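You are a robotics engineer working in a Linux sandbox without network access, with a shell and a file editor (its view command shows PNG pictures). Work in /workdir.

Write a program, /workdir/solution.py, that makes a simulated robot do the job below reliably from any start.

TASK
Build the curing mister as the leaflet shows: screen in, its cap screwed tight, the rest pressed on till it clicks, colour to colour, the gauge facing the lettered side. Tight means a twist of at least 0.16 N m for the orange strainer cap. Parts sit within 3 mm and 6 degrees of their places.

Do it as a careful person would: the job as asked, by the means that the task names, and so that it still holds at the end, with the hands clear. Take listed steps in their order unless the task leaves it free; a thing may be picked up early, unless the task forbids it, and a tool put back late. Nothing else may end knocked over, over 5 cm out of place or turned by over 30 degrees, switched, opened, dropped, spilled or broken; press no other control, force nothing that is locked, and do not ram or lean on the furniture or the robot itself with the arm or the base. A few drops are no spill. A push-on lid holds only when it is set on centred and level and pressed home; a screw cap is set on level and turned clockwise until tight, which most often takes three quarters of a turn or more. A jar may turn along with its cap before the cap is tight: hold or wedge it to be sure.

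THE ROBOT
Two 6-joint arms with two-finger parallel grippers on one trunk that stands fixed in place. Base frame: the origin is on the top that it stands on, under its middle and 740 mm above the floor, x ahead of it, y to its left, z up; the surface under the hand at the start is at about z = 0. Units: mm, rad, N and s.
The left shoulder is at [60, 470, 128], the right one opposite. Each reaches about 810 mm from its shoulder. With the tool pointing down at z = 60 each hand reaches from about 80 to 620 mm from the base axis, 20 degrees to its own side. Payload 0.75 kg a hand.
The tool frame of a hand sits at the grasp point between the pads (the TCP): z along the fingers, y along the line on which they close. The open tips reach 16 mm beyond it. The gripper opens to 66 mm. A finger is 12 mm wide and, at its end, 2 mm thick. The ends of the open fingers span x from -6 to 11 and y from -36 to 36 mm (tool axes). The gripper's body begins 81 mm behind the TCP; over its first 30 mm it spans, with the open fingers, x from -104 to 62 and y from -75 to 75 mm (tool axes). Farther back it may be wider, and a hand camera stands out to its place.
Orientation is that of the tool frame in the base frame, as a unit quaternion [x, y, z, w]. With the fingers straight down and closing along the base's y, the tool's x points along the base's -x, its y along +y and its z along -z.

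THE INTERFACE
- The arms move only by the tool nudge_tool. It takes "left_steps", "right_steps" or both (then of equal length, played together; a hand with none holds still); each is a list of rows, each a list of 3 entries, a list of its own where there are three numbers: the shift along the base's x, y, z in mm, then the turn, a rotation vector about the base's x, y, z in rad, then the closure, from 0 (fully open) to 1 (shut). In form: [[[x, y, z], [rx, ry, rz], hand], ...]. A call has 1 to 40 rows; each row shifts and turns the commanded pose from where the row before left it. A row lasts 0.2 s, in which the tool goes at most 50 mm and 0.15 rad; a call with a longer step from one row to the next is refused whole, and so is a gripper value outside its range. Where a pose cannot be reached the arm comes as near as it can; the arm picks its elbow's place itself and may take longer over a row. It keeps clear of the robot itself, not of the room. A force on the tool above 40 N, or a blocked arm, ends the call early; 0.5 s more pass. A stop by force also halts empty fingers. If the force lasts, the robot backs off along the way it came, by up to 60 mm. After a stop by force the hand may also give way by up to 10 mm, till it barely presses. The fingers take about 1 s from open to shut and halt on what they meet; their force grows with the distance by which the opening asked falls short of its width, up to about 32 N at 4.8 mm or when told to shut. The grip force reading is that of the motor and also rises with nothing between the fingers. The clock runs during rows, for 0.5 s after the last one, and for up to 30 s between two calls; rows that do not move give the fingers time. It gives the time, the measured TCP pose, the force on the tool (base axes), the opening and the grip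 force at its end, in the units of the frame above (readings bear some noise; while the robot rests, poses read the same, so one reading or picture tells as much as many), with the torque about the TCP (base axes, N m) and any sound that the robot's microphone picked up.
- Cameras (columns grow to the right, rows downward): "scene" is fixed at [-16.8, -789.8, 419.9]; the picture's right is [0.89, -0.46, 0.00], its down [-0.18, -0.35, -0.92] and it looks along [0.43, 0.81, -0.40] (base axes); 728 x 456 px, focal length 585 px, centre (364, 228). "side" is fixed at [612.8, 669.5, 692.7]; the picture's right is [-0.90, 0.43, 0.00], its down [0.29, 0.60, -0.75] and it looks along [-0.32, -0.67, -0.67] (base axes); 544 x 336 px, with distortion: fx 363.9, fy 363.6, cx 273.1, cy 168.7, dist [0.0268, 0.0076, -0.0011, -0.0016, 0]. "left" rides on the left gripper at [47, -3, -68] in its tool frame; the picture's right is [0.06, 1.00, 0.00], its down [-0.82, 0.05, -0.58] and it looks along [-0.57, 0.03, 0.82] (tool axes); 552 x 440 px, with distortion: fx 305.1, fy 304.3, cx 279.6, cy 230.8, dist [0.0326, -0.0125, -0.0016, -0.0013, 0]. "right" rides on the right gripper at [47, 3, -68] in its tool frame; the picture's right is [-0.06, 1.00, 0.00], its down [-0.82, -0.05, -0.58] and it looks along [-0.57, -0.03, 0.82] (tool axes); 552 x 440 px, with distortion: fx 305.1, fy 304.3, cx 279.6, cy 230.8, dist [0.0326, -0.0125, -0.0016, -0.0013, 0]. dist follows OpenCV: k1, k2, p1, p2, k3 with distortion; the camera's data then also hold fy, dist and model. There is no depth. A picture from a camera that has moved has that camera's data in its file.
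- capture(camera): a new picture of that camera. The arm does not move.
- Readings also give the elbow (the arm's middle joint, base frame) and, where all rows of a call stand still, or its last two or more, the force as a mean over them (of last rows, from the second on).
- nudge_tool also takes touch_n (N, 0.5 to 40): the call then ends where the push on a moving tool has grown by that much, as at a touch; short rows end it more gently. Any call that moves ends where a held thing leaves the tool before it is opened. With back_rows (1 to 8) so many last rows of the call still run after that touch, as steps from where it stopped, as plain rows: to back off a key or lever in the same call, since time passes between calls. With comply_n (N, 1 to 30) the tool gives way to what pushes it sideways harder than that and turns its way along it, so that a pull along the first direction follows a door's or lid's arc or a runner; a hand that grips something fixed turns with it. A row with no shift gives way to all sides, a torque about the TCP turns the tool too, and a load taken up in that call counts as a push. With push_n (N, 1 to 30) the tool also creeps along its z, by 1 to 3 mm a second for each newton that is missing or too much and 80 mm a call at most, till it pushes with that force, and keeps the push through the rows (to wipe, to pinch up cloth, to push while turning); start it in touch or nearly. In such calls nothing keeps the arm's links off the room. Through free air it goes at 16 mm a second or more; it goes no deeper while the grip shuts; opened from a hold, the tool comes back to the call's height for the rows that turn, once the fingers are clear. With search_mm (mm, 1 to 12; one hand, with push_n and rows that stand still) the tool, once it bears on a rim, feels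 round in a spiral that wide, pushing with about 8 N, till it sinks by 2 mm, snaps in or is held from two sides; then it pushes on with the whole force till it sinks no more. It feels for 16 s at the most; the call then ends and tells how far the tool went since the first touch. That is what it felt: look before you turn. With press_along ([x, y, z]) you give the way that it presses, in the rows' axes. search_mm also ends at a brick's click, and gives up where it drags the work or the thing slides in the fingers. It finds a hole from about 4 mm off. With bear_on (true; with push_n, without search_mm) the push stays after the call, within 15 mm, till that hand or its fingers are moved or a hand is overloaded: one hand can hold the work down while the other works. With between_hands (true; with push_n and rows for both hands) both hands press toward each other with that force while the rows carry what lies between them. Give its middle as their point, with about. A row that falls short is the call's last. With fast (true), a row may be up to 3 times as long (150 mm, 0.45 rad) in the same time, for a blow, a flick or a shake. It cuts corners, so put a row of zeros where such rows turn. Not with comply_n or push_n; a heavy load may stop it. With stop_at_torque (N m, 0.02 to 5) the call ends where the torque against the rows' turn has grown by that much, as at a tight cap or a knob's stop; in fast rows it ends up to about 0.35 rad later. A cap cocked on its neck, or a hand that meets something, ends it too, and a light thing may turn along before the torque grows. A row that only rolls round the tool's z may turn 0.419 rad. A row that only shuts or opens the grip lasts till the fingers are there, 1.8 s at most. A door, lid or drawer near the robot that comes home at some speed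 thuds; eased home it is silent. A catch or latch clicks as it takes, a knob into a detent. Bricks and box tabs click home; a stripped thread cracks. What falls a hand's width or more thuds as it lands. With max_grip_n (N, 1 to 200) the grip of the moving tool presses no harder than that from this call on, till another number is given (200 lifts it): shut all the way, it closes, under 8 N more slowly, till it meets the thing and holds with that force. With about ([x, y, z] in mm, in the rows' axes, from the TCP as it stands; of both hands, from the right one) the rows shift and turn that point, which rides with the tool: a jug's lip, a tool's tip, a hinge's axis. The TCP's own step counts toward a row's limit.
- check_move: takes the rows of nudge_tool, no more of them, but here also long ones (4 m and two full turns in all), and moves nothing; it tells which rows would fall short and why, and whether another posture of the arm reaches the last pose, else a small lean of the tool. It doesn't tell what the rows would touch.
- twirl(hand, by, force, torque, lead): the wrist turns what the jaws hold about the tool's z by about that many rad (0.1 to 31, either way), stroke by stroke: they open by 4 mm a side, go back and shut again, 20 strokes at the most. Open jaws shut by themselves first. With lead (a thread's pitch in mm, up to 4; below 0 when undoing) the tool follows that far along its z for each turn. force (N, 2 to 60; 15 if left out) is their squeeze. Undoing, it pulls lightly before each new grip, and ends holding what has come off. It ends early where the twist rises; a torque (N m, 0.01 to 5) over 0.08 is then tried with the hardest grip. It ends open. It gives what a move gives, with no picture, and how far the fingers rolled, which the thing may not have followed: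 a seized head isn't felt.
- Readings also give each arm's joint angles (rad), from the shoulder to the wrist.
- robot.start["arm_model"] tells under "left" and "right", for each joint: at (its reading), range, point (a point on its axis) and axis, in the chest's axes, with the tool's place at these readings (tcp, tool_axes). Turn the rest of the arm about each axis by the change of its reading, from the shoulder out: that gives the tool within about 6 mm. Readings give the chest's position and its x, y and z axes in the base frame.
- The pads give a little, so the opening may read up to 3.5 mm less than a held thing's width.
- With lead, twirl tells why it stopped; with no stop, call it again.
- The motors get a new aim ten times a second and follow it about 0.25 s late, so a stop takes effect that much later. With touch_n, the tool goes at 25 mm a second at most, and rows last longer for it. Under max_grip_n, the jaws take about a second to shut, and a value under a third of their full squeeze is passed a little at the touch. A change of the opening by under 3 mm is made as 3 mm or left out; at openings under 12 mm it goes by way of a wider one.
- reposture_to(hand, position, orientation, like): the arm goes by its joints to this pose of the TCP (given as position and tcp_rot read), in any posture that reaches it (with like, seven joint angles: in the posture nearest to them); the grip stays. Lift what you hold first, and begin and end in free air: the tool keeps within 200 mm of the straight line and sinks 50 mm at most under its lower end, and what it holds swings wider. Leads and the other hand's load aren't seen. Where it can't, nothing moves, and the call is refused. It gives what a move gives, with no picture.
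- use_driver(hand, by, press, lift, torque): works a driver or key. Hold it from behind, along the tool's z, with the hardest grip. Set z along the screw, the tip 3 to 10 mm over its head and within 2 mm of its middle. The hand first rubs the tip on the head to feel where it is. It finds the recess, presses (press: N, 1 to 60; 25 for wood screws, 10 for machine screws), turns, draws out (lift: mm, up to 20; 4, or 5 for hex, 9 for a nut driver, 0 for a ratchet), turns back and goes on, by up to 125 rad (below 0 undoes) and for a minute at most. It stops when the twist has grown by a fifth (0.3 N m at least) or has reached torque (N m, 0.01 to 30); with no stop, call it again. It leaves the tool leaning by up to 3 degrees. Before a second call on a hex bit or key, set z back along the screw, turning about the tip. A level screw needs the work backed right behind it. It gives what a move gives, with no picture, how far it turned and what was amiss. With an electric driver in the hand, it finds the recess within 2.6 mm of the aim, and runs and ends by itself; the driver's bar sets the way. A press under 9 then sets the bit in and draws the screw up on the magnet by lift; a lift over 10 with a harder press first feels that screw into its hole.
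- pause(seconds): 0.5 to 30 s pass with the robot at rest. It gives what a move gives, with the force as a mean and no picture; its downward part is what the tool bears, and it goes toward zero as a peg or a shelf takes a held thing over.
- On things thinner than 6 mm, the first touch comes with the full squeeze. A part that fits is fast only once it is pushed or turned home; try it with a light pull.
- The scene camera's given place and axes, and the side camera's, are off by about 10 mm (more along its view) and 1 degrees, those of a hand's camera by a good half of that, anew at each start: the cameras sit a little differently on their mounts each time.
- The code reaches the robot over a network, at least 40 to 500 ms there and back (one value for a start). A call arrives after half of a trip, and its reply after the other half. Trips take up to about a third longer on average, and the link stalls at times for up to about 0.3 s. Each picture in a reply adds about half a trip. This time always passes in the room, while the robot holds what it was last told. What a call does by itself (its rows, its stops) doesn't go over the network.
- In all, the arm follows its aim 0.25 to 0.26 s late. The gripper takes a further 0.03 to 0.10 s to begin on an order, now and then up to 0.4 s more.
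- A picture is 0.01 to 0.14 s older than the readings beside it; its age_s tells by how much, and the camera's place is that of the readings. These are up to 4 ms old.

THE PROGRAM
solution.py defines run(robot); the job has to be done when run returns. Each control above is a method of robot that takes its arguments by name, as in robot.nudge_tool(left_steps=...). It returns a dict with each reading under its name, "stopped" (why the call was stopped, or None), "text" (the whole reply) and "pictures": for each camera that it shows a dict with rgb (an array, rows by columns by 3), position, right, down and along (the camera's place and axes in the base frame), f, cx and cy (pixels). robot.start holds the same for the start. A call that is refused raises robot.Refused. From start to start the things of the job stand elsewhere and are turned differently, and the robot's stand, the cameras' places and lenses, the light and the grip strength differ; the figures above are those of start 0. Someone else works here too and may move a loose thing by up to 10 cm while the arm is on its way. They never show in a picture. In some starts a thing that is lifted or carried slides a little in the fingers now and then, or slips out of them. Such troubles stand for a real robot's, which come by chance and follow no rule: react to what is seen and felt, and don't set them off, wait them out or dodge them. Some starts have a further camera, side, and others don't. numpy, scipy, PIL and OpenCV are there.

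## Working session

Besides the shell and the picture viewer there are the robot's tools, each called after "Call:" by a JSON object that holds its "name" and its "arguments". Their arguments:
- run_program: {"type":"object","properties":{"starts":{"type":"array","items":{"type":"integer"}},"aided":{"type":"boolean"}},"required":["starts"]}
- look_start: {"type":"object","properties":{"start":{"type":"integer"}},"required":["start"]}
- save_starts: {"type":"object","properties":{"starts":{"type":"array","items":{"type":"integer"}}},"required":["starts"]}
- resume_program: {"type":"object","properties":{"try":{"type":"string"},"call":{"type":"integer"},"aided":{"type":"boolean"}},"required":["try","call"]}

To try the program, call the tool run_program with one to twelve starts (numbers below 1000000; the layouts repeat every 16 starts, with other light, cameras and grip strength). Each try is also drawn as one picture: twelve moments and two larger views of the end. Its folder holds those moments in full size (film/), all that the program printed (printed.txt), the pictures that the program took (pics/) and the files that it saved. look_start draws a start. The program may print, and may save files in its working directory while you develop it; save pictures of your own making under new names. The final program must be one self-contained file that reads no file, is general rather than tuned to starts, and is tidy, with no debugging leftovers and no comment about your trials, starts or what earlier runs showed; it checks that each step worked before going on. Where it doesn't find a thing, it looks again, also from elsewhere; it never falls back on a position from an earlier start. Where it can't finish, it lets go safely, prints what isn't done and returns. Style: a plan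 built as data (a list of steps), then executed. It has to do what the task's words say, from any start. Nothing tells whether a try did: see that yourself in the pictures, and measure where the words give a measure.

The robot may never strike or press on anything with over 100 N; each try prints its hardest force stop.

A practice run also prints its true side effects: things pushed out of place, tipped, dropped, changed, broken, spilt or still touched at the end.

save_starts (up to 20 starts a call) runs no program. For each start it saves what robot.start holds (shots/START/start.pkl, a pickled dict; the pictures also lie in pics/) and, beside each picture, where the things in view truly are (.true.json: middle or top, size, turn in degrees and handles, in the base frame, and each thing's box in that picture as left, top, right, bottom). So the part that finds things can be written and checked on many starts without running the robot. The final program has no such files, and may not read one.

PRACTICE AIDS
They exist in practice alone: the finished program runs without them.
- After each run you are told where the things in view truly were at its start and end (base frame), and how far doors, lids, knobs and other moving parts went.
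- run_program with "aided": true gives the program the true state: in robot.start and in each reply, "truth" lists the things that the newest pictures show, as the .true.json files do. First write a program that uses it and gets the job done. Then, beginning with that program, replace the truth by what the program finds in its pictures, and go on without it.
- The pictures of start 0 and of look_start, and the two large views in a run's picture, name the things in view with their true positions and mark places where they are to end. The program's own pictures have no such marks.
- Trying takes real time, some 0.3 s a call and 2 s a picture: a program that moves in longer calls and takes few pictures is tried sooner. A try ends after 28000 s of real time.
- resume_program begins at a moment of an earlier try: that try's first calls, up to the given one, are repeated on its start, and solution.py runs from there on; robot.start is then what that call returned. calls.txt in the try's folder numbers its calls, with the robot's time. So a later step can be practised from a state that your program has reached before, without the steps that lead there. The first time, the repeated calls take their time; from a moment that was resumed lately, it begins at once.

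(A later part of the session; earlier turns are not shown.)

```bash
cd /workdir && cat dev/spy.py; cat build.py; cat tools/ed.py; cat dev/rec.py; for s in 32 33 34 35 36 37 38 39; do echo "== $s"; grep -n "SETBACK\|VALUEERROR\|REFUSED\|!! stopped s" runs/018_start$s/log.txt | cut -c1-170 | head -30; done
```

```text
import sys,pickle,time,os,traceback,functools
np.set_printoptions(linewidth=220,suppress=True,precision=2)
NAMES={'strainer screen':'screen','orange strainer cap':'strainer cap','pressure gauge':'gauge','blue hose tail':'hose tail','black drain cap':'drain cap'}
def tname(n): return NAMES.get(n,n.replace(' tap',''))
class G: depth=0; spy=None; b=None; f=open('log.txt','w',buffering=1); rec=open('rec.pkl','wb'); npic=0
def log(*a): print('%4d %5.0f %4.0f'%(G.spy.n,G.spy.last['time'],time.process_time()),' '*G.depth,*a,file=G.f)
def D6(d): return np.r_[d[:3],d[3:]/DEG]
class Spy:
    def __init__(s,robot): s.r=robot; s.start=robot.start; s.Refused=robot.Refused; s.last=robot.start; s.truth={}; s.n=0; s.note(robot.start); G.spy=s
    def note(s,r):
        for t in r.get('truth') or []: s.truth[tname(t['name'])]=t
    def __getattr__(s,n):
        def f(**k):
            try: r=getattr(s.r,n)(**k)
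            except s.Refused as e: log('REFUSED',n,e); raise
            s.n+=1; s.note(r)
            if n=='capture': s.pic=r['pictures'][k['camera']]; s.fresh=[tname(t['name']) for t in r.get('truth') or []]
            else:
                s.last=r
                if r['stopped'] or r.get('heard'): log('!! stopped',r['stopped'],'heard',r.get('heard'))
            return r
        return f
def wrap_(owner,name,after=None,before=None,indent=True):
    old=owner[name] if isinstance(owner,dict) else getattr(owner,name)
    @functools.wraps(old)
    def new(*a,**k):
        if before: log(name,before(*a,**k))
        G.depth+=indent
        try: r=old(*a,**k)
        except ValueError as e:
            if not getattr(e,'told',0): e.told=1; log('VALUEERROR',traceback.format_exc())
            raise
        except Setback as e:
            if not getattr(e,'told',0): e.told=1; log('SETBACK in',name,e)
            raise
        finally: G.depth-=indent
        if after:
            m=after(r,*a,**k)
            if m is not None: log(name+'>',m)
        return r
    if isinstance(owner,dict): owner[name]=new
    else: setattr(owner,name,new)
def terr(p,pose):
    t=G.spy.truth.get(p.name)
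    if t is None or pose is None: return ''
    return 'err %s tilt %.0f/%.0f'%((p.middle(pose)-t['centre']).round(1),tilt_of(pose)/DEG,t['tilt'])
def lean_of(g): return round(np.arctan2(-g[2,0],-g[2,2])/DEG) if abs(g[1,1])>.5 else round(np.arctan2(norm(g[:2,2]),-g[2,2])/DEG*np.sign(-g[2,0]))
def true_seat(p):
    t=G.spy.truth.get(p.name); b=G.spy.truth.get('mister block')
    if t is None or b is None: return ''
    B=shift(*b['centre'][:2],BLOCK_TOP)@turn(Z,b['yaw']*DEG)
    return 'TRUE off %s tilt %s yaw %.0f blk %s %s'%((t['centre']-p.middle(B@shift(*p.seat))).round(),t['tilt'],wrap((t['yaw']-b['yaw'])*DEG)/DEG,b['centre'][:2],b['yaw'])
def status(a):
    r=a.reply; return 'F %s T %s w %.1f'%(r[a.hand+'_contact_force'],r[a.hand+'_torque'],a.width)
def on_look(v,a):
    G.npic+=1; v.n=G.npic; b=G.b; R=b.room
    pickle.dump(dict(n=G.npic,call=G.spy.n,hand=a.hand,pic={k:x for k,x in G.spy.pic.items() if k!='rgb'},camera=v.camera,tool=v.tool,reading=v.reading,mount=a.mount,width=a.width,held=a.held and a.held.name,grasp=a.grasp,block=R.block,board=R.board,
      fitted=[p.name for p in R.parts.values() if p.fitted],poses={p.name:p.pose for p in R.loose()},truth={n:G.spy.truth[n] for n in G.spy.fresh},state=R.calibration.state.copy(),guess=R.calibration.block_guess),G.rec); G.rec.flush()
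def instrument():
    B=Builder; g=globals()
    wrap_(Arm,'look',on_look,indent=False)
    for n in ('press_on','drop_in','screw_on','inspect','search_near'): wrap_(B,n,before=lambda s,p,*a:p.name,after=(lambda r,s,p,*a:'DONE '+p.name) if n in('press_on','drop_in','screw_on') else None)
    for n in ('get_ready','recover','put_aside','lower_onto','find_block'): wrap_(B,n,before=lambda *a,**k:'')
    wrap_(B,'survey',before=lambda s:'',after=lambda r,s:'board %s missing %s'%(s.room.board[:2,3],[p.name for p in s.room.parts.values() if p.pose is None and not p.fitted]))
    wrap_(g,'fit_mount',after=lambda r,v,w,m:None if r is not None else 'FAILED')
    wrap_(g,'locate',after=lambda r,room,parts,views,*a:'#%d '%views[-1].n+'; '.join('%s %.2f %s'%(p.name,m,terr(p,P)) for p,(m,P) in r.items()))
    wrap_(B,'take_in',after=lambda r,s,a,v,f:'#%d %s sup %.2f n %d chi %.0f moved %s'%(v.n,r,f.support,f.count,getattr(s.calibration,'surprise',0),D6(between(s.room.block,f.pose))[[0,1,2,5]].round(1)))
    wrap_(Planner,'route',after=lambda l,s,p:'%s lean %d r %.0f cost %.1f spot %s'%(l.arm.hand,lean_of(l.grip),l.radius,l.cost,None if l.spot is None else (l.spot[:3,3].round(),l.spot[:3,2].round(1))))
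    wrap_(B,'pick',before=lambda s,p,l:p.name)
    wrap_(B,'set_down',before=lambda s,a,sp,**k:sp[:3,3])
    wrap_(B,'let_go',before=lambda s,a,r:status(a))
    old=g['judge']
    def judge(room,part,guess,views,masked,reaches=(8,5,3,2)):
        m,P=old(room,part,guess,views,masked,reaches)
        if len(reaches)>4: log('judge #%d %.2f moved %s %s'%(views[0].n,m,D6(between(guess,P)).round(1),terr(part,P)))
        return m,P
    g['judge']=judge
    wrap_(g,'find_in_hand',after=lambda f,p,gr,v,o:'#%d sup %.2f n %d change %s y %.1f w %.1f %s'%(v.n,f.support,f.count,D6(between(gr,inv(v.tool)@f.pose)).round(1),(inv(v.tool)@f.pose)[1,3],G.b.active.width,terr(p,f.pose)))
    wrap_(Arm,'settle',after=lambda r,a,t,p,*x,**k:'%s %s'%(r,(apply(a.tool,apply(inv(t),p))-p).round(1)))
    wrap_(Arm,'wiggle_to',after=lambda r,a,*x:'over %s entry %.1f %s'%(G.b.over_seat(a).round(1),a.held.entry,status(a)))
    old_f=Arm.follow
    def follow(a,path,free=True,**k):
        q0,a0,w0,ls=a.joints,a.aim.copy(),a.lag.ways.copy(),a.lag.state.copy()
        r=old_f(a,path,free,**k)
        pickle.dump(dict(move=a.hand,call=G.spy.n,q0=q0,a0=a0,w0=w0,lag=ls,goal=np.array(path[-1]),steps=len(path),aim=a.aim,q=a.joints,ways=a.lag.ways,free=free,ok=r,by=sys._getframe(1).f_code.co_name,F=a.reply[a.hand+'_contact_force']),G.rec)
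        if getattr(G,'pressing',0): log('push over',G.b.over_seat(a).round(1),'tilt',D6(between(G.t0,a.tool))[3:].round(1),status(a))
        return r
    Arm.follow=follow
    def bp(s,a): G.pressing=1; G.t0=a.tool; return 'lean %.0f q2 %.2f'%(180-tilt_of(a.tool)/DEG,a.joints[2])
    def ap(r,s,a): G.pressing=0; return r
    wrap_(B,'press_home',before=bp,after=ap)
    wrap_(B,'sits_right',after=lambda r,s,a,p:'%s %s %s'%(r,terr(p,s.room.seat(p)),true_seat(p)))
    wrap_(B,'fit_on_seat',after=lambda r,s,a,p,v,*x:'#%d %s'%(v.n,None if r is None else D6(r).round(1)))
    wrap_(B,'turn_cap',after=lambda r,s,a,p,*x:'%s w %.1f'%((r*100).round(),a.width))
    wrap_(B,'grip_cap',after=lambda r,s,a,p,*x:'h %.1f w %.1f %s'%(r,a.width,true_seat(p)))
    wrap_(Planner,'stroke',after=lambda r,s,p:'%s %d deg lean %d'%(r[0].hand,5*len(r[1]),lean_of(r[1][0])))
    init=B.__init__
    def ini(s,r): G.b=s; init(s,r)
    B.__init__=ini
real_run=run
def run(robot):
    spy=Spy(robot); instrument(); log(os.getcwd())
    if 'choose' in globals(): choose(spy)
    try: real_run(spy)
    except Exception: log(traceback.format_exc()); raise
    log('END')
def layout(spy):
    t=spy.truth['mister block']['centre']
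    L=[(371,174),(356,97),(371,68),(323,78),(376,28),(375,56),(323,22),(342,100),(335,80),(401,55),(432,14),(324,3),(437,69),(360,7),(350,85),(324,-35)]
    return int(norm(np.array(L)-t[:2]).argmin())
def only(*words):
    PLAN[2:]=[st for st in ([s for s in stage if any(w in s.part for w in words)] for stage in PLAN[2:]) if st]
import sys,glob
code='\n\n'.join(open(f).read() for f in sorted(glob.glob('/workdir/src/*.py')))
open('/workdir/dev/lib.py','w').write(code)
if len(sys.argv)>1:
    extra=''.join('\n\n'+open(f).read() for f in sys.argv[1:] if f!='final')
    open('/workdir/solution.py','w').write(code+extra)
def sub(path,old,new):
    p='/workdir/src/'+path if not path.startswith(('/','dev')) else path
    import glob
    p=glob.glob(p+'*')[0]; s=open(p).read(); assert s.count(old)==1,(p,s.count(old),old[:70]); open(p,'w').write(s.replace(old,new))
def swap(path,start,end,new):
    import glob
    p=glob.glob('/workdir/src/'+path+'*')[0]; s=open(p).read(); assert s.count(start)==1,(p,s.count(start),start); a=s.index(start); b=s.index(end,a+1) if end else len(s); open(p,'w').write(s[:a]+new+s[b:])
from off import *
def records(run):
    out={}
    with open(f'/workdir/runs/{run}/rec.pkl','rb') as f:
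        while 1:
            try: r=pickle.load(f)
            except EOFError: break
            if 'n' in r: r['run']=run; out[r['n']]=r
    return out
def view_of(r):
    fs=sorted((f for f in glob.glob(f"/workdir/runs/{r['run']}/pics/*.*g") if '/000_' not in f),key=lambda f:int(f.split('/')[-1].split('_')[0]))[r['n']-1:]; assert r['hand'] in fs[0]
    v=View(dict(r['pic'],rgb=cv2.imread(fs[0])[...,::-1].copy())); v.camera,v.tool,v.reading,v.hand,v.n=r['camera'],r['tool'],r['reading'],r['hand'],r['n']
    v.blockers=finger_scene(inv(r['mount']),r['width']); v.mount=r['mount']; return v
def room_of(r):
    cal=Calibration(); cal.state=r['state'].copy(); cal.block_guess=r['guess']; room=Room(cal); room.board=r['board']
    for n in r['fitted']: room.set_fitted(room.parts[n],True)
    for n,p in r['poses'].items(): room.parts[n].pose=p
    if r['held']: room.parts[r['held']].held=True
    return room
def replace(views,room):
    for v in views: v.tool=room.calibration.true_tool(v.hand,v.reading); v.camera=v.tool@v.mount
def crop(v,point,half=60,scale=2,scene=()):
    im=overlay(v,list(scene),scale) if scene else cv2.resize(v.rgb[...,::-1].clip(0,255).astype(np.uint8),None,fx=scale,fy=scale,interpolation=cv2.INTER_CUBIC)
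    u=(v.pixels(apply(inv(v.camera),np.array(point,float)))*scale).astype(int); h=int(half*scale)
    im=cv2.copyMakeBorder(im,3*h,3*h,3*h,3*h,cv2.BORDER_CONSTANT); u=np.clip(u,-h,np.array(im.shape[1::-1])-5*h)+3*h
    return label(im[u[1]-h:u[1]+h,u[0]-h:u[0]+h],'#%d'%v.n)
def evid(v,mats):
    return (np.dstack([EVIDENCE[v.cells,MATERIALS.index(m)] for m in mats][::-1])*127+128).astype(np.uint8)
== 32
29:  75   181   19    SETBACK in lower_onto the block is not where it was
317: 557  1247   51    SETBACK in set_down no clear way
== 33
42:  87   195   17    SETBACK in route no grip leads to the seat
45:  89   199   18    SETBACK in route no grip leads to the seat
48:  91   203   18    SETBACK in route no grip leads to the seat
51:  93   206   19    SETBACK in route no grip leads to the seat
58: 101   224   20    SETBACK in pick no clear way
294: 402   867   40    SETBACK in lower_onto it does not go in
409: 544  1169   48    !! stopped stopped in row 2 (right hand): the force on the tool passed its limit at 40 N (the readings are from after the stop); the commanded pose
== 34
186: 413   914   55    SETBACK in lower_onto it does not go in
348: 620  1367   67    SETBACK in lower_onto it does not go in
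427: 724  1601   73    SETBACK in lower_onto it does not go in
464: 769  1711   78    SETBACK in pick the grip is blocked
472: 779  1730   80    SETBACK in pick the grip is blocked
480: 789  1750   82    SETBACK in pick the grip is blocked
488: 799  1768   84    SETBACK in pick the grip is blocked
500: 817  1811   85    SETBACK in lower_onto no clear way
630:1008  2256  109    SETBACK in lower_onto it has shifted in the fingers
== 35
238: 443   861   33    SETBACK in pick the grip is blocked
273: 484   953   36    SETBACK in pick the grip is blocked
281: 494   972   38    SETBACK in pick the grip is blocked
289: 505   998   39    SETBACK in pick the grip is blocked
294: 515  1022   41    SETBACK in route no grip leads to the seat
297: 517  1026   42    SETBACK in route no grip leads to the seat
300: 519  1029   43    SETBACK in route no grip leads to the seat
303: 521  1033   44    SETBACK in route no grip leads to the seat
== 36
23:  63   126   15    SETBACK in pick the grip is blocked
35:  80   159   17    SETBACK in lower_onto no clear way
205: 404   752   28    SETBACK in lower_onto it has shifted in the fingers
281: 500   936   33    SETBACK in lower_onto the block is not where it was
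== 37
58: 132   266   39    SETBACK in lower_onto no clear way
136: 333   624   44    SETBACK in pick no clear way
== 38
207: 427   756   39    SETBACK in lower_onto no clear way
230: 453   805   41    SETBACK in lower_onto it does not sit in the fingers as it should
258: 498   890   45    SETBACK in lower_onto no clear way
282: 525   938   47    SETBACK in lower_onto it has shifted in the fingers
357: 657  1195   62   SETBACK in press_on it is not to be found
391: 744  1370   79    !! stopped stopped in row 4 (left hand): the arm was blocked; the commanded pose is now the measured one heard None
392: 745  1372   79    SETBACK in search_near the arm was stopped on its way
423: 828  1523   95    !! stopped stopped in row 3 (left hand): the arm was blocked; the commanded pose is now the measured one heard None
424: 829  1525   95    SETBACK in search_near the arm was stopped on its way
429: 832  1528   95     !! stopped stopped in row 4 (left hand): the arm was blocked; the commanded pose is now the measured one heard None
430: 833  1530   95     SETBACK in find_block the arm was stopped on its way
439: 846  1557   98     !! stopped stopped in row 2 (left hand): the force on the tool passed its limit at 43 N (the readings are from after the stop); the commanded pose
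526: 944  1741  107    SETBACK in inspect no clear way
530: 946  1744  107    SETBACK in inspect no clear way
534: 948  1746  108    SETBACK in inspect no clear way
538: 950  1748  108    SETBACK in inspect no clear way
== 39
117: 275   520   22    SETBACK in pick no clear way
233: 421   836   32    SETBACK in lower_onto the block is not where it was
236: 437   871   36    SETBACK in find_block the block is not to be seen
325: 550  1123   46    SETBACK in lower_onto the block is not where it was
487: 740  1497   62    !! stopped stopped in row 2 (left hand): the force on the tool passed its limit at 44 N (the readings are from after the stop); the commanded pose 
502: 759  1523   63    !! stopped stopped in row 2 (left hand): the force on the tool passed its limit at 50 N (the readings are from after the stop); the commanded pose 
516: 774  1546   64    !! stopped stopped in row 3 (left hand): the force on the tool passed its limit at 44 N (the readings are from after the stop); the commanded pose 
519: 777  1550   64   SETBACK in press_on it does not click
570: 842  1676   68    !! stopped stopped in row 2 (left hand): the force on the tool passed its limit at 50 N (the readings are from after the stop); the commanded pose 
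584: 858  1700   69    !! stopped stopped in row 2 (left hand): the force on the tool passed its limit at 44 N (the readings are from after the stop); the commanded pose 
598: 871  1719   69    !! stopped stopped in row 2 (left hand): the force on the tool passed its limit at 45 N (the readings are from after the stop); the commanded pose 
601: 874  1724   69   SETBACK in press_on it does not click
```

```bash
cd /workdir && cat src/10_geometry.py src/45_calibration.py src/35_vision.py
```

```text
"""Builds the curing mister with two arms, guided by the hand cameras.

Poses are 4x4 matrices (mm, base frame). A part's own frame has its origin in the mouth of its
socket and z along its axis, pointing up once it is fitted.
"""
from dataclasses import dataclass
from functools import cached_property

import cv2
import numpy as np
from scipy.spatial import ConvexHull
from scipy.spatial.transform import Rotation

DEG = np.pi / 180
X, Y, Z = 0, 1, 2
RANDOM = np.random.default_rng(1)


# ---------------------------------------------------------------- geometry

def shift(x=0.0, y=0.0, z=0.0):
    """Translation; like the other helpers here it also works on stacks."""
    offset = np.stack(np.broadcast_arrays(x, y, z), -1)
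    pose = np.tile(np.eye(4), offset.shape[:-1] + (1, 1))
    pose[..., :3, 3] = offset
    return pose


def turn(axis, angle):
    pose = np.tile(np.eye(4), np.shape(angle) + (1, 1))
    i, j = (axis + 1) % 3, (axis + 2) % 3
    pose[..., i, i] = pose[..., j, j] = np.cos(angle)
    pose[..., j, i] = np.sin(angle)
    pose[..., i, j] = -np.sin(angle)
    return pose


def frame(rotation, position):
    pose = np.eye(4)
    pose[:3, :3], pose[:3, 3] = rotation, position
    return pose


def inv(pose):
    back = pose.copy()
    back[..., :3, :3] = np.swapaxes(pose[..., :3, :3], -1, -2)
    back[..., :3, 3:] = -back[..., :3, :3] @ pose[..., :3, 3:]
    return back


def rotate(pose, vectors):
    return vectors @ np.swapaxes(pose[..., :3, :3], -1, -2)


def apply(pose, points):
    return rotate(pose, points) + (pose[..., None, :3, 3] if pose.ndim > 2 else pose[:3, 3])


def norm(vectors):
    return np.sqrt((np.asarray(vectors) ** 2).sum(-1))


def unit(vectors):
    return vectors / np.maximum(norm(vectors), 1e-9)[..., None]


def wrap(angle):
    return (angle + np.pi) % (2 * np.pi) - np.pi


def moved(pose, step):
    """The pose shifted by step[:3] and turned about its origin by step[3:], in the outer axes."""
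    return frame(cv2.Rodrigues(np.array(step[3:], float))[0] @ pose[:3, :3], pose[:3, 3] + step[:3])


def between(start, end):
    """The step that moves start to end."""
    spin = Rotation.from_matrix(end[:3, :3] @ start[:3, :3].T).as_rotvec()
    return np.r_[end[:3, 3] - start[:3, 3], spin]


def tilt_of(pose):
    """Angle between the pose's z axis and straight up."""
    return np.arccos(np.clip(pose[..., 2, 2], -1, 1))


def heading(vector):
    return np.arctan2(vector[..., 1], vector[..., 0])


# ---------------------------------------------------------------- arm kinematics

UPPER_ARM, FOREARM, HAND, ELBOW_CRANK = 305.9, 300.0, 199.7, 0.196
SIDES = {"left": -1, "right": 1}
JOINT_LOW = np.array([-2.2, -1.5, 0.65, -1.9, 0.22, -2.85])
JOINT_HIGH = np.array([2.9, 1.15, 2.85, 1.9, 2.10, 2.85])


def shoulder(side):
    return np.array([60.0, -470.0 * side, 128.0])


def links(side, joints):
    """Frames of the elbow, the wrist and the tool."""
    q = np.moveaxis(joints, -1, 0)
    waist = shift(*shoulder(side)) @ turn(Z, side * q[0])
    elbow = waist @ turn(Y, q[1] + ELBOW_CRANK) @ shift(z=UPPER_ARM) @ turn(Y, q[2] - ELBOW_CRANK)
    wrist = elbow @ shift(z=FOREARM) @ turn(Z, side * q[3]) @ turn(Y, q[4])
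    return elbow, wrist, wrist @ turn(Z, side * q[5]) @ shift(z=HAND)


def forward(side, joints):
    return links(side, joints)[2]


def inverse(side, tool):
    """Joint angles for a tool pose; out of reach, those of the stretched arm."""
    wrist = tool[..., :3, 3] - HAND * tool[..., :3, 2] - shoulder(side)
    cosine = (norm(wrist) ** 2 - UPPER_ARM ** 2 - FOREARM ** 2) / (2 * UPPER_ARM * FOREARM)
    bend = np.arccos(np.clip(cosine, -1, 1))
    lift = (np.arctan2(norm(wrist[..., :2]), wrist[..., 2])
            - np.arctan2(FOREARM * np.sin(bend), UPPER_ARM + FOREARM * np.cos(bend)))
    rest = turn(Y, -lift - bend) @ turn(Z, -heading(wrist)) @ tool
    return np.stack([side * heading(wrist), lift - ELBOW_CRANK, bend + ELBOW_CRANK,
                     side * heading(rest[..., :2, 2]), tilt_of(rest),
                     side * np.arctan2(rest[..., 2, 1], -rest[..., 2, 0])], -1)


def within_limits(joints, margin=0.0):
    return ((joints > JOINT_LOW + margin) & (joints < JOINT_HIGH - margin)).all(-1)


def jacobian(side, joints):
    tool = forward(side, joints)
    return np.array([between(tool, other) for other in forward(side, joints + 1e-5 * np.eye(6))]).T / 1e-5
# ---------------------------------------------------------------- hand-eye calibration

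class Calibration:
    """A Kalman filter over each arm's joint offsets and tool offset, and the block's pose."""

    ARM = {"left": 0, "right": 12}
    BLOCK_AT = 24
    TOOL_OFFSET = np.array([0.0, 0, 0, 0, 0, 0])
    ARM_SPREAD = np.r_[[1.5 * DEG] * 6, [1.5] * 3, [0.3 * DEG] * 3]

    def __init__(self):
        self.state = np.zeros(30)
        self.covariance = np.diag(np.r_[self.ARM_SPREAD, self.ARM_SPREAD, np.ones(6)] ** 2)
        self.block_guess = np.eye(4)

    def _correction(self, hand, state):
        values = state[self.ARM[hand]:][:12]
        return values[:6], moved(np.eye(4), values[6:] + self.TOOL_OFFSET)

    def true_tool(self, hand, reading, state=None):
        """Where the fingers are when the tool's pose reads as given."""
        offsets, tool_offset = self._correction(hand, self.state if state is None else state)
        joints = inverse(SIDES[hand], reading)
        return forward(SIDES[hand], joints + offsets) @ inv(forward(SIDES[hand], joints)) @ reading @ tool_offset

    def tool_at(self, hand, joints):
        offsets, tool_offset = self._correction(hand, self.state)
        return forward(SIDES[hand], joints + offsets) @ tool_offset

    def joints_for(self, hand, tool):
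        """The joint readings at which the fingers are at the given pose."""
        offsets, tool_offset = self._correction(hand, self.state)
        return inverse(SIDES[hand], tool @ inv(tool_offset)) - offsets

    @property
    def block(self):
        return moved(self.block_guess, self.state[self.BLOCK_AT:])

    def restart_block(self, pose):
        self.block_guess = shift(pose[0, 3], pose[1, 3], BLOCK_TOP) @ turn(Z, heading(pose[:, 0]))
        self.state[self.BLOCK_AT:] = self.covariance[self.BLOCK_AT:] = self.covariance[:, self.BLOCK_AT:] = 0
        self.covariance[self.BLOCK_AT:, self.BLOCK_AT:] = np.diag([30, 30, 0.3, 0.05 * DEG, 0.05 * DEG, 10 * DEG]) ** 2

    def loosen_block(self):
        """Allows for the block having been nudged."""
        self.covariance[self.BLOCK_AT:, self.BLOCK_AT:] += np.diag([1, 1, 0, 0, 0, 0.4 * DEG]) ** 2

    def observe(self, hand, reading, tool, fit):
        """Takes in a fit of the block made with the tool taken to be at `tool`; False if it is implausible."""
        in_tool = inv(tool) @ fit.pose

        def miss(state):
            return between(moved(self.block_guess, state[self.BLOCK_AT:]), self.true_tool(hand, reading, state) @ in_tool)

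        lever = np.eye(6)
        lever[:3, 3:] = np.cross(np.eye(3), fit.pose[:3, 3] - tool[:3, 3]).T
        noise = (1.5 * np.linalg.inv(fit.information + 1e-6 * np.eye(6))
                 + lever @ np.linalg.inv(stiffness((0.4, 0.4, 0.4, 0.15, 0.15, 0.15))) @ lever.T)
        state = self.state
        for _ in range(3):
            now = miss(state)
            slopes = np.array([miss(state + step) - now for step in 1e-5 * np.eye(30)]).T / 1e-5
            surprise = slopes @ (state - self.state) - now
            weight = np.linalg.inv(slopes @ self.covariance @ slopes.T + noise)
            gain = self.covariance @ slopes.T @ weight
            state = self.state + gain @ surprise
        self.surprise = surprise @ weight @ surprise
        if self.surprise > 60:
            return False
        self.state, self.covariance = state, self.covariance - gain @ slopes @ self.covariance
        return True
COLOUR_LOW, COLOUR_STEP, COLOUR_CELLS = np.array([-1.1, -1.8, -2.0]), np.array([0.025, 0.025, 0.125]), (104, 104, 30)


def colour_cells(features):
    cells = ((features - COLOUR_LOW.astype(np.float32)) / COLOUR_STEP.astype(np.float32)).astype(np.int32)
    return np.ravel_multi_index(np.moveaxis(cells, -1, 0), COLOUR_CELLS, mode="clip")


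def colour_tables():
    """Per colour cell: how common it is, and the evidence for each material. The last cell is 'unseen'."""
    grid = COLOUR_LOW + COLOUR_STEP * (np.indices(COLOUR_CELLS).reshape(3, -1).T + 0.5)
    density = np.zeros((len(grid), len(MATERIALS)), np.float32)
    for material, weight, mean, (aa, ba, bb, ca, cb, cc) in COLOURS:
        root = np.array([[aa, 0, 0], [ba, bb, 0], [ca, cb, cc]])
        distance = norm((grid - mean) @ np.linalg.inv(root).T) ** 2
        density[:, MATERIALS.index(material)] += weight / (aa * bb * cc) * (1 + distance / 12) ** -7.5
    shares = np.where(np.isin(MATERIALS, ["other", "wood"]), 1, 0.02).astype(np.float32)
    overall = density @ shares + 0.01
    evidence = np.clip(np.log(density / (overall[:, None] - density * (shares == 1)) + 1e-9) / 2, -1, 1)
    return np.log(overall), np.pad(evidence, ((0, 1), (0, 0)))


COMMONNESS, EVIDENCE = colour_tables()
UNSEEN = len(COMMONNESS)


class View:
    """An undistorted hand-camera picture, with the camera's pose and the fingers that block it."""

    def __init__(self, picture):
        size, distortion = picture["rgb"].shape[1::-1], np.array(picture.get("dist", np.zeros(5)), float)
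        lens = np.array([[picture["f"], 0, picture["cx"]], [0, picture.get("fy", picture["f"]), picture["cy"]], [0, 0, 1]])
        ideal = cv2.getOptimalNewCameraMatrix(lens, distortion, size, 0)[0]
        self.size, self.focal, self.centre = np.array(size), ideal.diagonal()[:2], ideal[:2, 2]
        maps = cv2.initUndistortRectifyMap(lens, distortion, None, ideal, size, cv2.CV_32FC1)
        self.rgb = cv2.remap(picture["rgb"].astype(np.float32), *maps, cv2.INTER_LINEAR, borderMode=cv2.BORDER_REPLICATE)
        left, _, right = np.linalg.svd(np.c_[picture["right"], picture["down"], picture["along"]])
        self.reported = self.camera = frame(left @ right, picture["position"])
        self.blockers = []

    def pixels(self, points):
        """Where points given in the camera's frame appear."""
        return points[..., :2] / np.maximum(points[..., 2:], 1) * self.focal + self.centre

    def rays(self, pixels):
        return unit(np.concatenate([(pixels - self.centre) / self.focal, np.ones(pixels.shape[:-1] + (1,))], -1))

    def shows(self, pixels, margin=6):
        return ((pixels > margin) & (pixels < self.size - 1 - margin)).all(-1)

    def sample(self, pixels):
        return cv2.remap(self.rgb, pixels.astype(np.float32), None, cv2.INTER_LINEAR, borderMode=cv2.BORDER_REPLICATE)

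    def silhouette(self, scene, grow):
        """Mask of the pixels covered by [(shape, pose in the camera's frame)]."""
        mask = np.zeros(self.rgb.shape[:2], np.uint8)
        for shape, pose in scene:
            for corners in shape.convex_pieces:
                points = apply(pose, corners)
                if points[:, 2].max() > 10:
                    pixels = np.clip(self.pixels(points), -9000, 9000).round().astype(np.int32)
                    cv2.fillConvexPoly(mask, cv2.convexHull(pixels), 1)
        return cv2.dilate(mask, np.ones((2 * grow + 1,) * 2, np.uint8)) > 0

    def colours(self, hidden):
        """Each pixel's two log colour ratios, less the picture's cast, and log brightness against its surroundings."""
        rgb = cv2.GaussianBlur(self.rgb, (0, 0), 0.7) + np.float32(10)
        grey = rgb.mean(2)
        small = np.where(hidden, np.median(grey[~hidden]), grey)[4::8, 4::8].clip(0, 255).astype(np.uint8)
        window = int(np.clip(8 * self.focal[0] / max(self.camera[2, 3], 1), 6, 24)) * 2 + 1
        around = cv2.resize(cv2.medianBlur(small, window).astype(np.float32), grey.shape[::-1])
        features = np.log(np.dstack([rgb[..., 0] / rgb[..., 1], rgb[..., 2] / rgb[..., 1], grey / around]))
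        some = features[::11, ::11][~hidden[::11, ::11]]
        casts = np.stack(np.meshgrid(*[np.arange(-7, 8) * 0.02] * 2, [0.0]), -1).reshape(-1, 1, 3)
        fits = COMMONNESS[colour_cells(some - casts)].mean(1) - (norm(casts[:, 0]) / 0.2) ** 2
        return features - casts[fits.argmax(), 0].astype(np.float32)

    @cached_property
    def cells(self):
        hidden = self.silhouette(self.blockers, 3)
        cells = colour_cells(self.colours(hidden))
        cells[hidden] = cells[[0, -1]] = cells[:, [0, -1]] = UNSEEN
        return cells

    def cells_at(self, pixels, cells=None):
        column, row = np.moveaxis(np.clip(pixels + 0.5, 0, self.size - 1).astype(np.int32), -1, 0)
        return (self.cells if cells is None else cells)[row, column]


def agreement(shape, poses, view, cells=None):
    """For each pose: the seen area of the shape (mm^2) and that area weighted by colour evidence."""
    points, normals, areas, materials = shape.skin
    poses = inv(view.camera) @ poses
    points, normals = apply(poses, points), rotate(poses, normals)
    seen = view.cells_at(view.pixels(points), cells)
    areas = areas * np.maximum(-(points * normals).sum(-1) / norm(points), 0) * (seen != UNSEEN)
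    return areas.sum(-1), (areas * EVIDENCE[seen, materials]).sum(-1)


def visible_edges(view, scene):
    """Edge points of scene[0] that part two materials: points, outward image normals, inner material."""
    shape, pose = scene[0]
    points, ways = shape.outline(inv(pose)[:3, 3])
    placed = apply(pose, points)
    keep = view.shows(view.pixels(placed)) & (placed[:, 2] > 15)
    points, placed, pixels = points[keep], placed[keep], view.pixels(placed[keep])
    normals = unit(view.pixels(placed + 0.1 * rotate(pose, ways[keep])) - pixels)[:, ::-1] * [1, -1]
    rays = view.rays(np.vstack([pixels + normals * offset for offset in (0, -0.4, 0.4, -2, 2)]))
    depth, material, item = (values.reshape(5, -1) for values in cast(scene, rays))
    keep = ((depth[0] > norm(placed) - 0.5) & (material[1] != material[2])
            & (material[1] == material[3]) & (material[2] == material[4]))
    flip = (item[1] != 0) & (item[2] == 0)
    normals[flip] *= -1
    return points[keep], normals[keep], np.where(flip, material[2], material[1])[keep]


def find_edges(view, pixels, normals, inner, reach):
    """Offset along each normal to the likeliest edge, and its weight."""
    offsets = np.arange(-reach - 2.5, reach + 2.51, 0.5)
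    line = pixels[:, None] + normals[:, None] * offsets[:, None]
    profile = sum(view.sample(line + side * normals[:, None, ::-1] * [1, -1]) for side in (-1, 0, 1)) / 3
    logs = np.log(profile + 12)
    logs -= 0.7 * logs.mean(2, keepdims=True)
    strength, contrast = norm(profile[:, 7:-3] - profile[:, 3:-7]), norm(logs[:, 7:-3] - logs[:, 3:-7])
    evidence = EVIDENCE[view.cells_at(line), inner[:, None]]
    peaks = np.zeros(strength.shape, bool)
    peaks[:, 1:-1] = (strength[:, 1:-1] >= strength[:, 2:]) & (strength[:, 1:-1] > strength[:, :-2])
    offsets = offsets[5:-5]
    score = (peaks * np.minimum(contrast, 0.3) * np.exp(-0.5 * (offsets / reach) ** 2)
             * np.exp(0.5 * (evidence[:, :-10] - evidence[:, 10:])))
    rows, best = np.arange(len(pixels)), np.clip(score.argmax(1), 1, len(offsets) - 2)
    before, top, after = (strength[rows, best + step] for step in (-1, 0, 1))
    fine = np.clip(0.5 * (before - after) / (before - 2 * top + after - 1e-9), -1, 1)
    return offsets[best] + 0.5 * fine, (score[rows, best] > 0.04) * np.minimum(top / 20, 1)


def edge_rows(view, points, normals, pivot):
    """How far each edge point moves along its normal (px) per step about the pivot; all in the camera's frame."""
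    scaled = normals * view.focal / points[:, 2:]
    rows = np.c_[scaled, -(scaled * points[:, :2]).sum(1) / points[:, 2]]
    return np.c_[rows, np.cross(points - pivot, rows)]


def stiffness(spread, axes=np.eye(4)):
    """Information matrix of a pose from its spreads (3 in mm, 3 in degrees) along the given axes."""
    both = np.kron(np.eye(2), axes[:3, :3])
    return both @ np.diag((np.array(spread) * [1, 1, 1, DEG, DEG, DEG]) ** -2.0) @ both.T


@dataclass
class Fit:
    pose: np.ndarray
    information: np.ndarray
    support: float
    count: int


def fit_edges(shape, pose, views, prior, others=(), reaches=(5, 3, 2), anchor=None, play=0.01):
    """Refines a pose on the edges in the views.

    The prior ties it to the anchor, the others may hide it, and each view may be off by `play` pixels.
    """
    anchor, slips = pose if anchor is None else anchor, np.zeros(2 * len(views))
    ties = np.diag(np.r_[np.zeros(6), np.full(len(slips), play ** -2.0)])
    ties[:6, :6] = prior
    for reach in reaches:
        matches = []
        for index, view in enumerate(views):
            to_camera = inv(view.camera)
            scene = [(thing, to_camera @ place) for thing, place in [(shape, pose), *others]] + view.blockers
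            points, normals, inner = visible_edges(view, scene)
            if len(points):
                pixels = view.pixels(apply(scene[0][1], points)) + slips[2 * index:][:2]
                offsets, weights = find_edges(view, pixels, normals, inner, reach)
                matches.append((view, points, normals, np.kron(np.eye(len(views))[index], normals),
                                pixels + normals * offsets[:, None], weights))
        if not matches:
            return Fit(pose, np.zeros((6, 6)), 0.0, 0)
        weights = np.concatenate([match[-1] for match in matches])
        for _ in range(4):
            rows, misses = [], []
            for view, points, normals, slip_rows, found, _ in matches:
                seen = inv(view.camera) @ pose
                placed = apply(seen, points)
                own_rows = edge_rows(view, placed, normals, seen[:3, 3]).reshape(-1, 3) @ view.camera[:3, :3].T
                rows.append(np.hstack([own_rows.reshape(-1, 6), slip_rows]))
                misses.append(((found - view.pixels(placed)) * normals).sum(1) - slip_rows @ slips)
            rows, misses = np.vstack(rows), np.concatenate(misses)
            weighted = rows.T * weights / (1 + (misses / max(0.5, reach / 4)) ** 2)
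            step = np.linalg.solve(weighted @ rows + ties, weighted @ misses + ties @ np.r_[between(pose, anchor), -slips])
            pose, slips = moved(pose, step[:6]), slips + step[6:]
    return Fit(pose, (weighted @ rows)[:6, :6], np.mean((weights > 0.4) & (abs(misses) < 1)), len(misses))


def finger_edges(view, tool, width):
    """The fingers' outline: points in the tool frame, their pixels and outward image normals."""
    points, ways = finger_outline(width)
    pixels = view.pixels(apply(tool, points))
    return points, pixels, unit(view.pixels(apply(tool, points + 0.1 * ways)) - pixels)[..., ::-1] * [1, -1]


def fit_mount(views, widths, mount):
    """The camera's pose in the tool frame, from the dark fingers' outlines; None if they aren't found."""
    start = inv(mount)
    grid = np.stack(np.meshgrid(np.arange(-18, 19, 2), np.arange(-18, 19, 2), np.arange(-27, 28, 3)), -1).reshape(-1, 3)
    tools, scores = shift(*grid.T) @ start, 0
    for view, width in zip(views, widths):
        _, pixels, normals = finger_edges(view, tools, width)
        inside, outside = (view.sample(pixels + side * normals).mean(2) for side in (-5, 5))
        scores += (np.clip(np.log((outside + 8) / (inside + 8)), 0, 0.7) * (inside < 80) * view.shows(pixels)).sum(1)
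    tool, prior = tools[scores.argmax()], stiffness((4, 4, 7, 0.7, 0.7, 0.7))
    for reach in (9, 6, 4, 3, 2, 2):
        lines = []
        for view, width in zip(views, widths):
            points, pixels, normals = finger_edges(view, tool, width)
            offsets = np.arange(-reach - 1, reach + 1.01, 0.25)
            grey = view.sample(pixels[:, None] + normals[:, None] * offsets[:, None]).mean(2)
            rise = (grey[:, 8:] - grey[:, :-8]) * (grey[:, :-8] < grey.min(1, keepdims=True) * 2 + 40)
            keep = view.shows(pixels, 8) & (rise.max(1) > 10)
            found = pixels + normals * offsets[4:-4][rise.argmax(1), None]
            lines.append((view, points[keep], normals[keep], found[keep]))
        for _ in range(6):
            rows = np.vstack([edge_rows(view, apply(tool, points), normals, tool[:3, 3]) for view, points, normals, _ in lines])
            misses = np.concatenate([((found - view.pixels(apply(tool, points))) * normals).sum(1)
                                     for view, points, normals, found in lines])
            weighted = rows.T / (max(0.4, reach / 5) ** 2 + misses ** 2)
            tool = moved(tool, np.linalg.solve(weighted @ rows + prior, weighted @ misses + prior @ between(tool, start)))
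    return inv(tool) if np.sum(abs(misses) < 0.7) > 70 * len(views) else None
```

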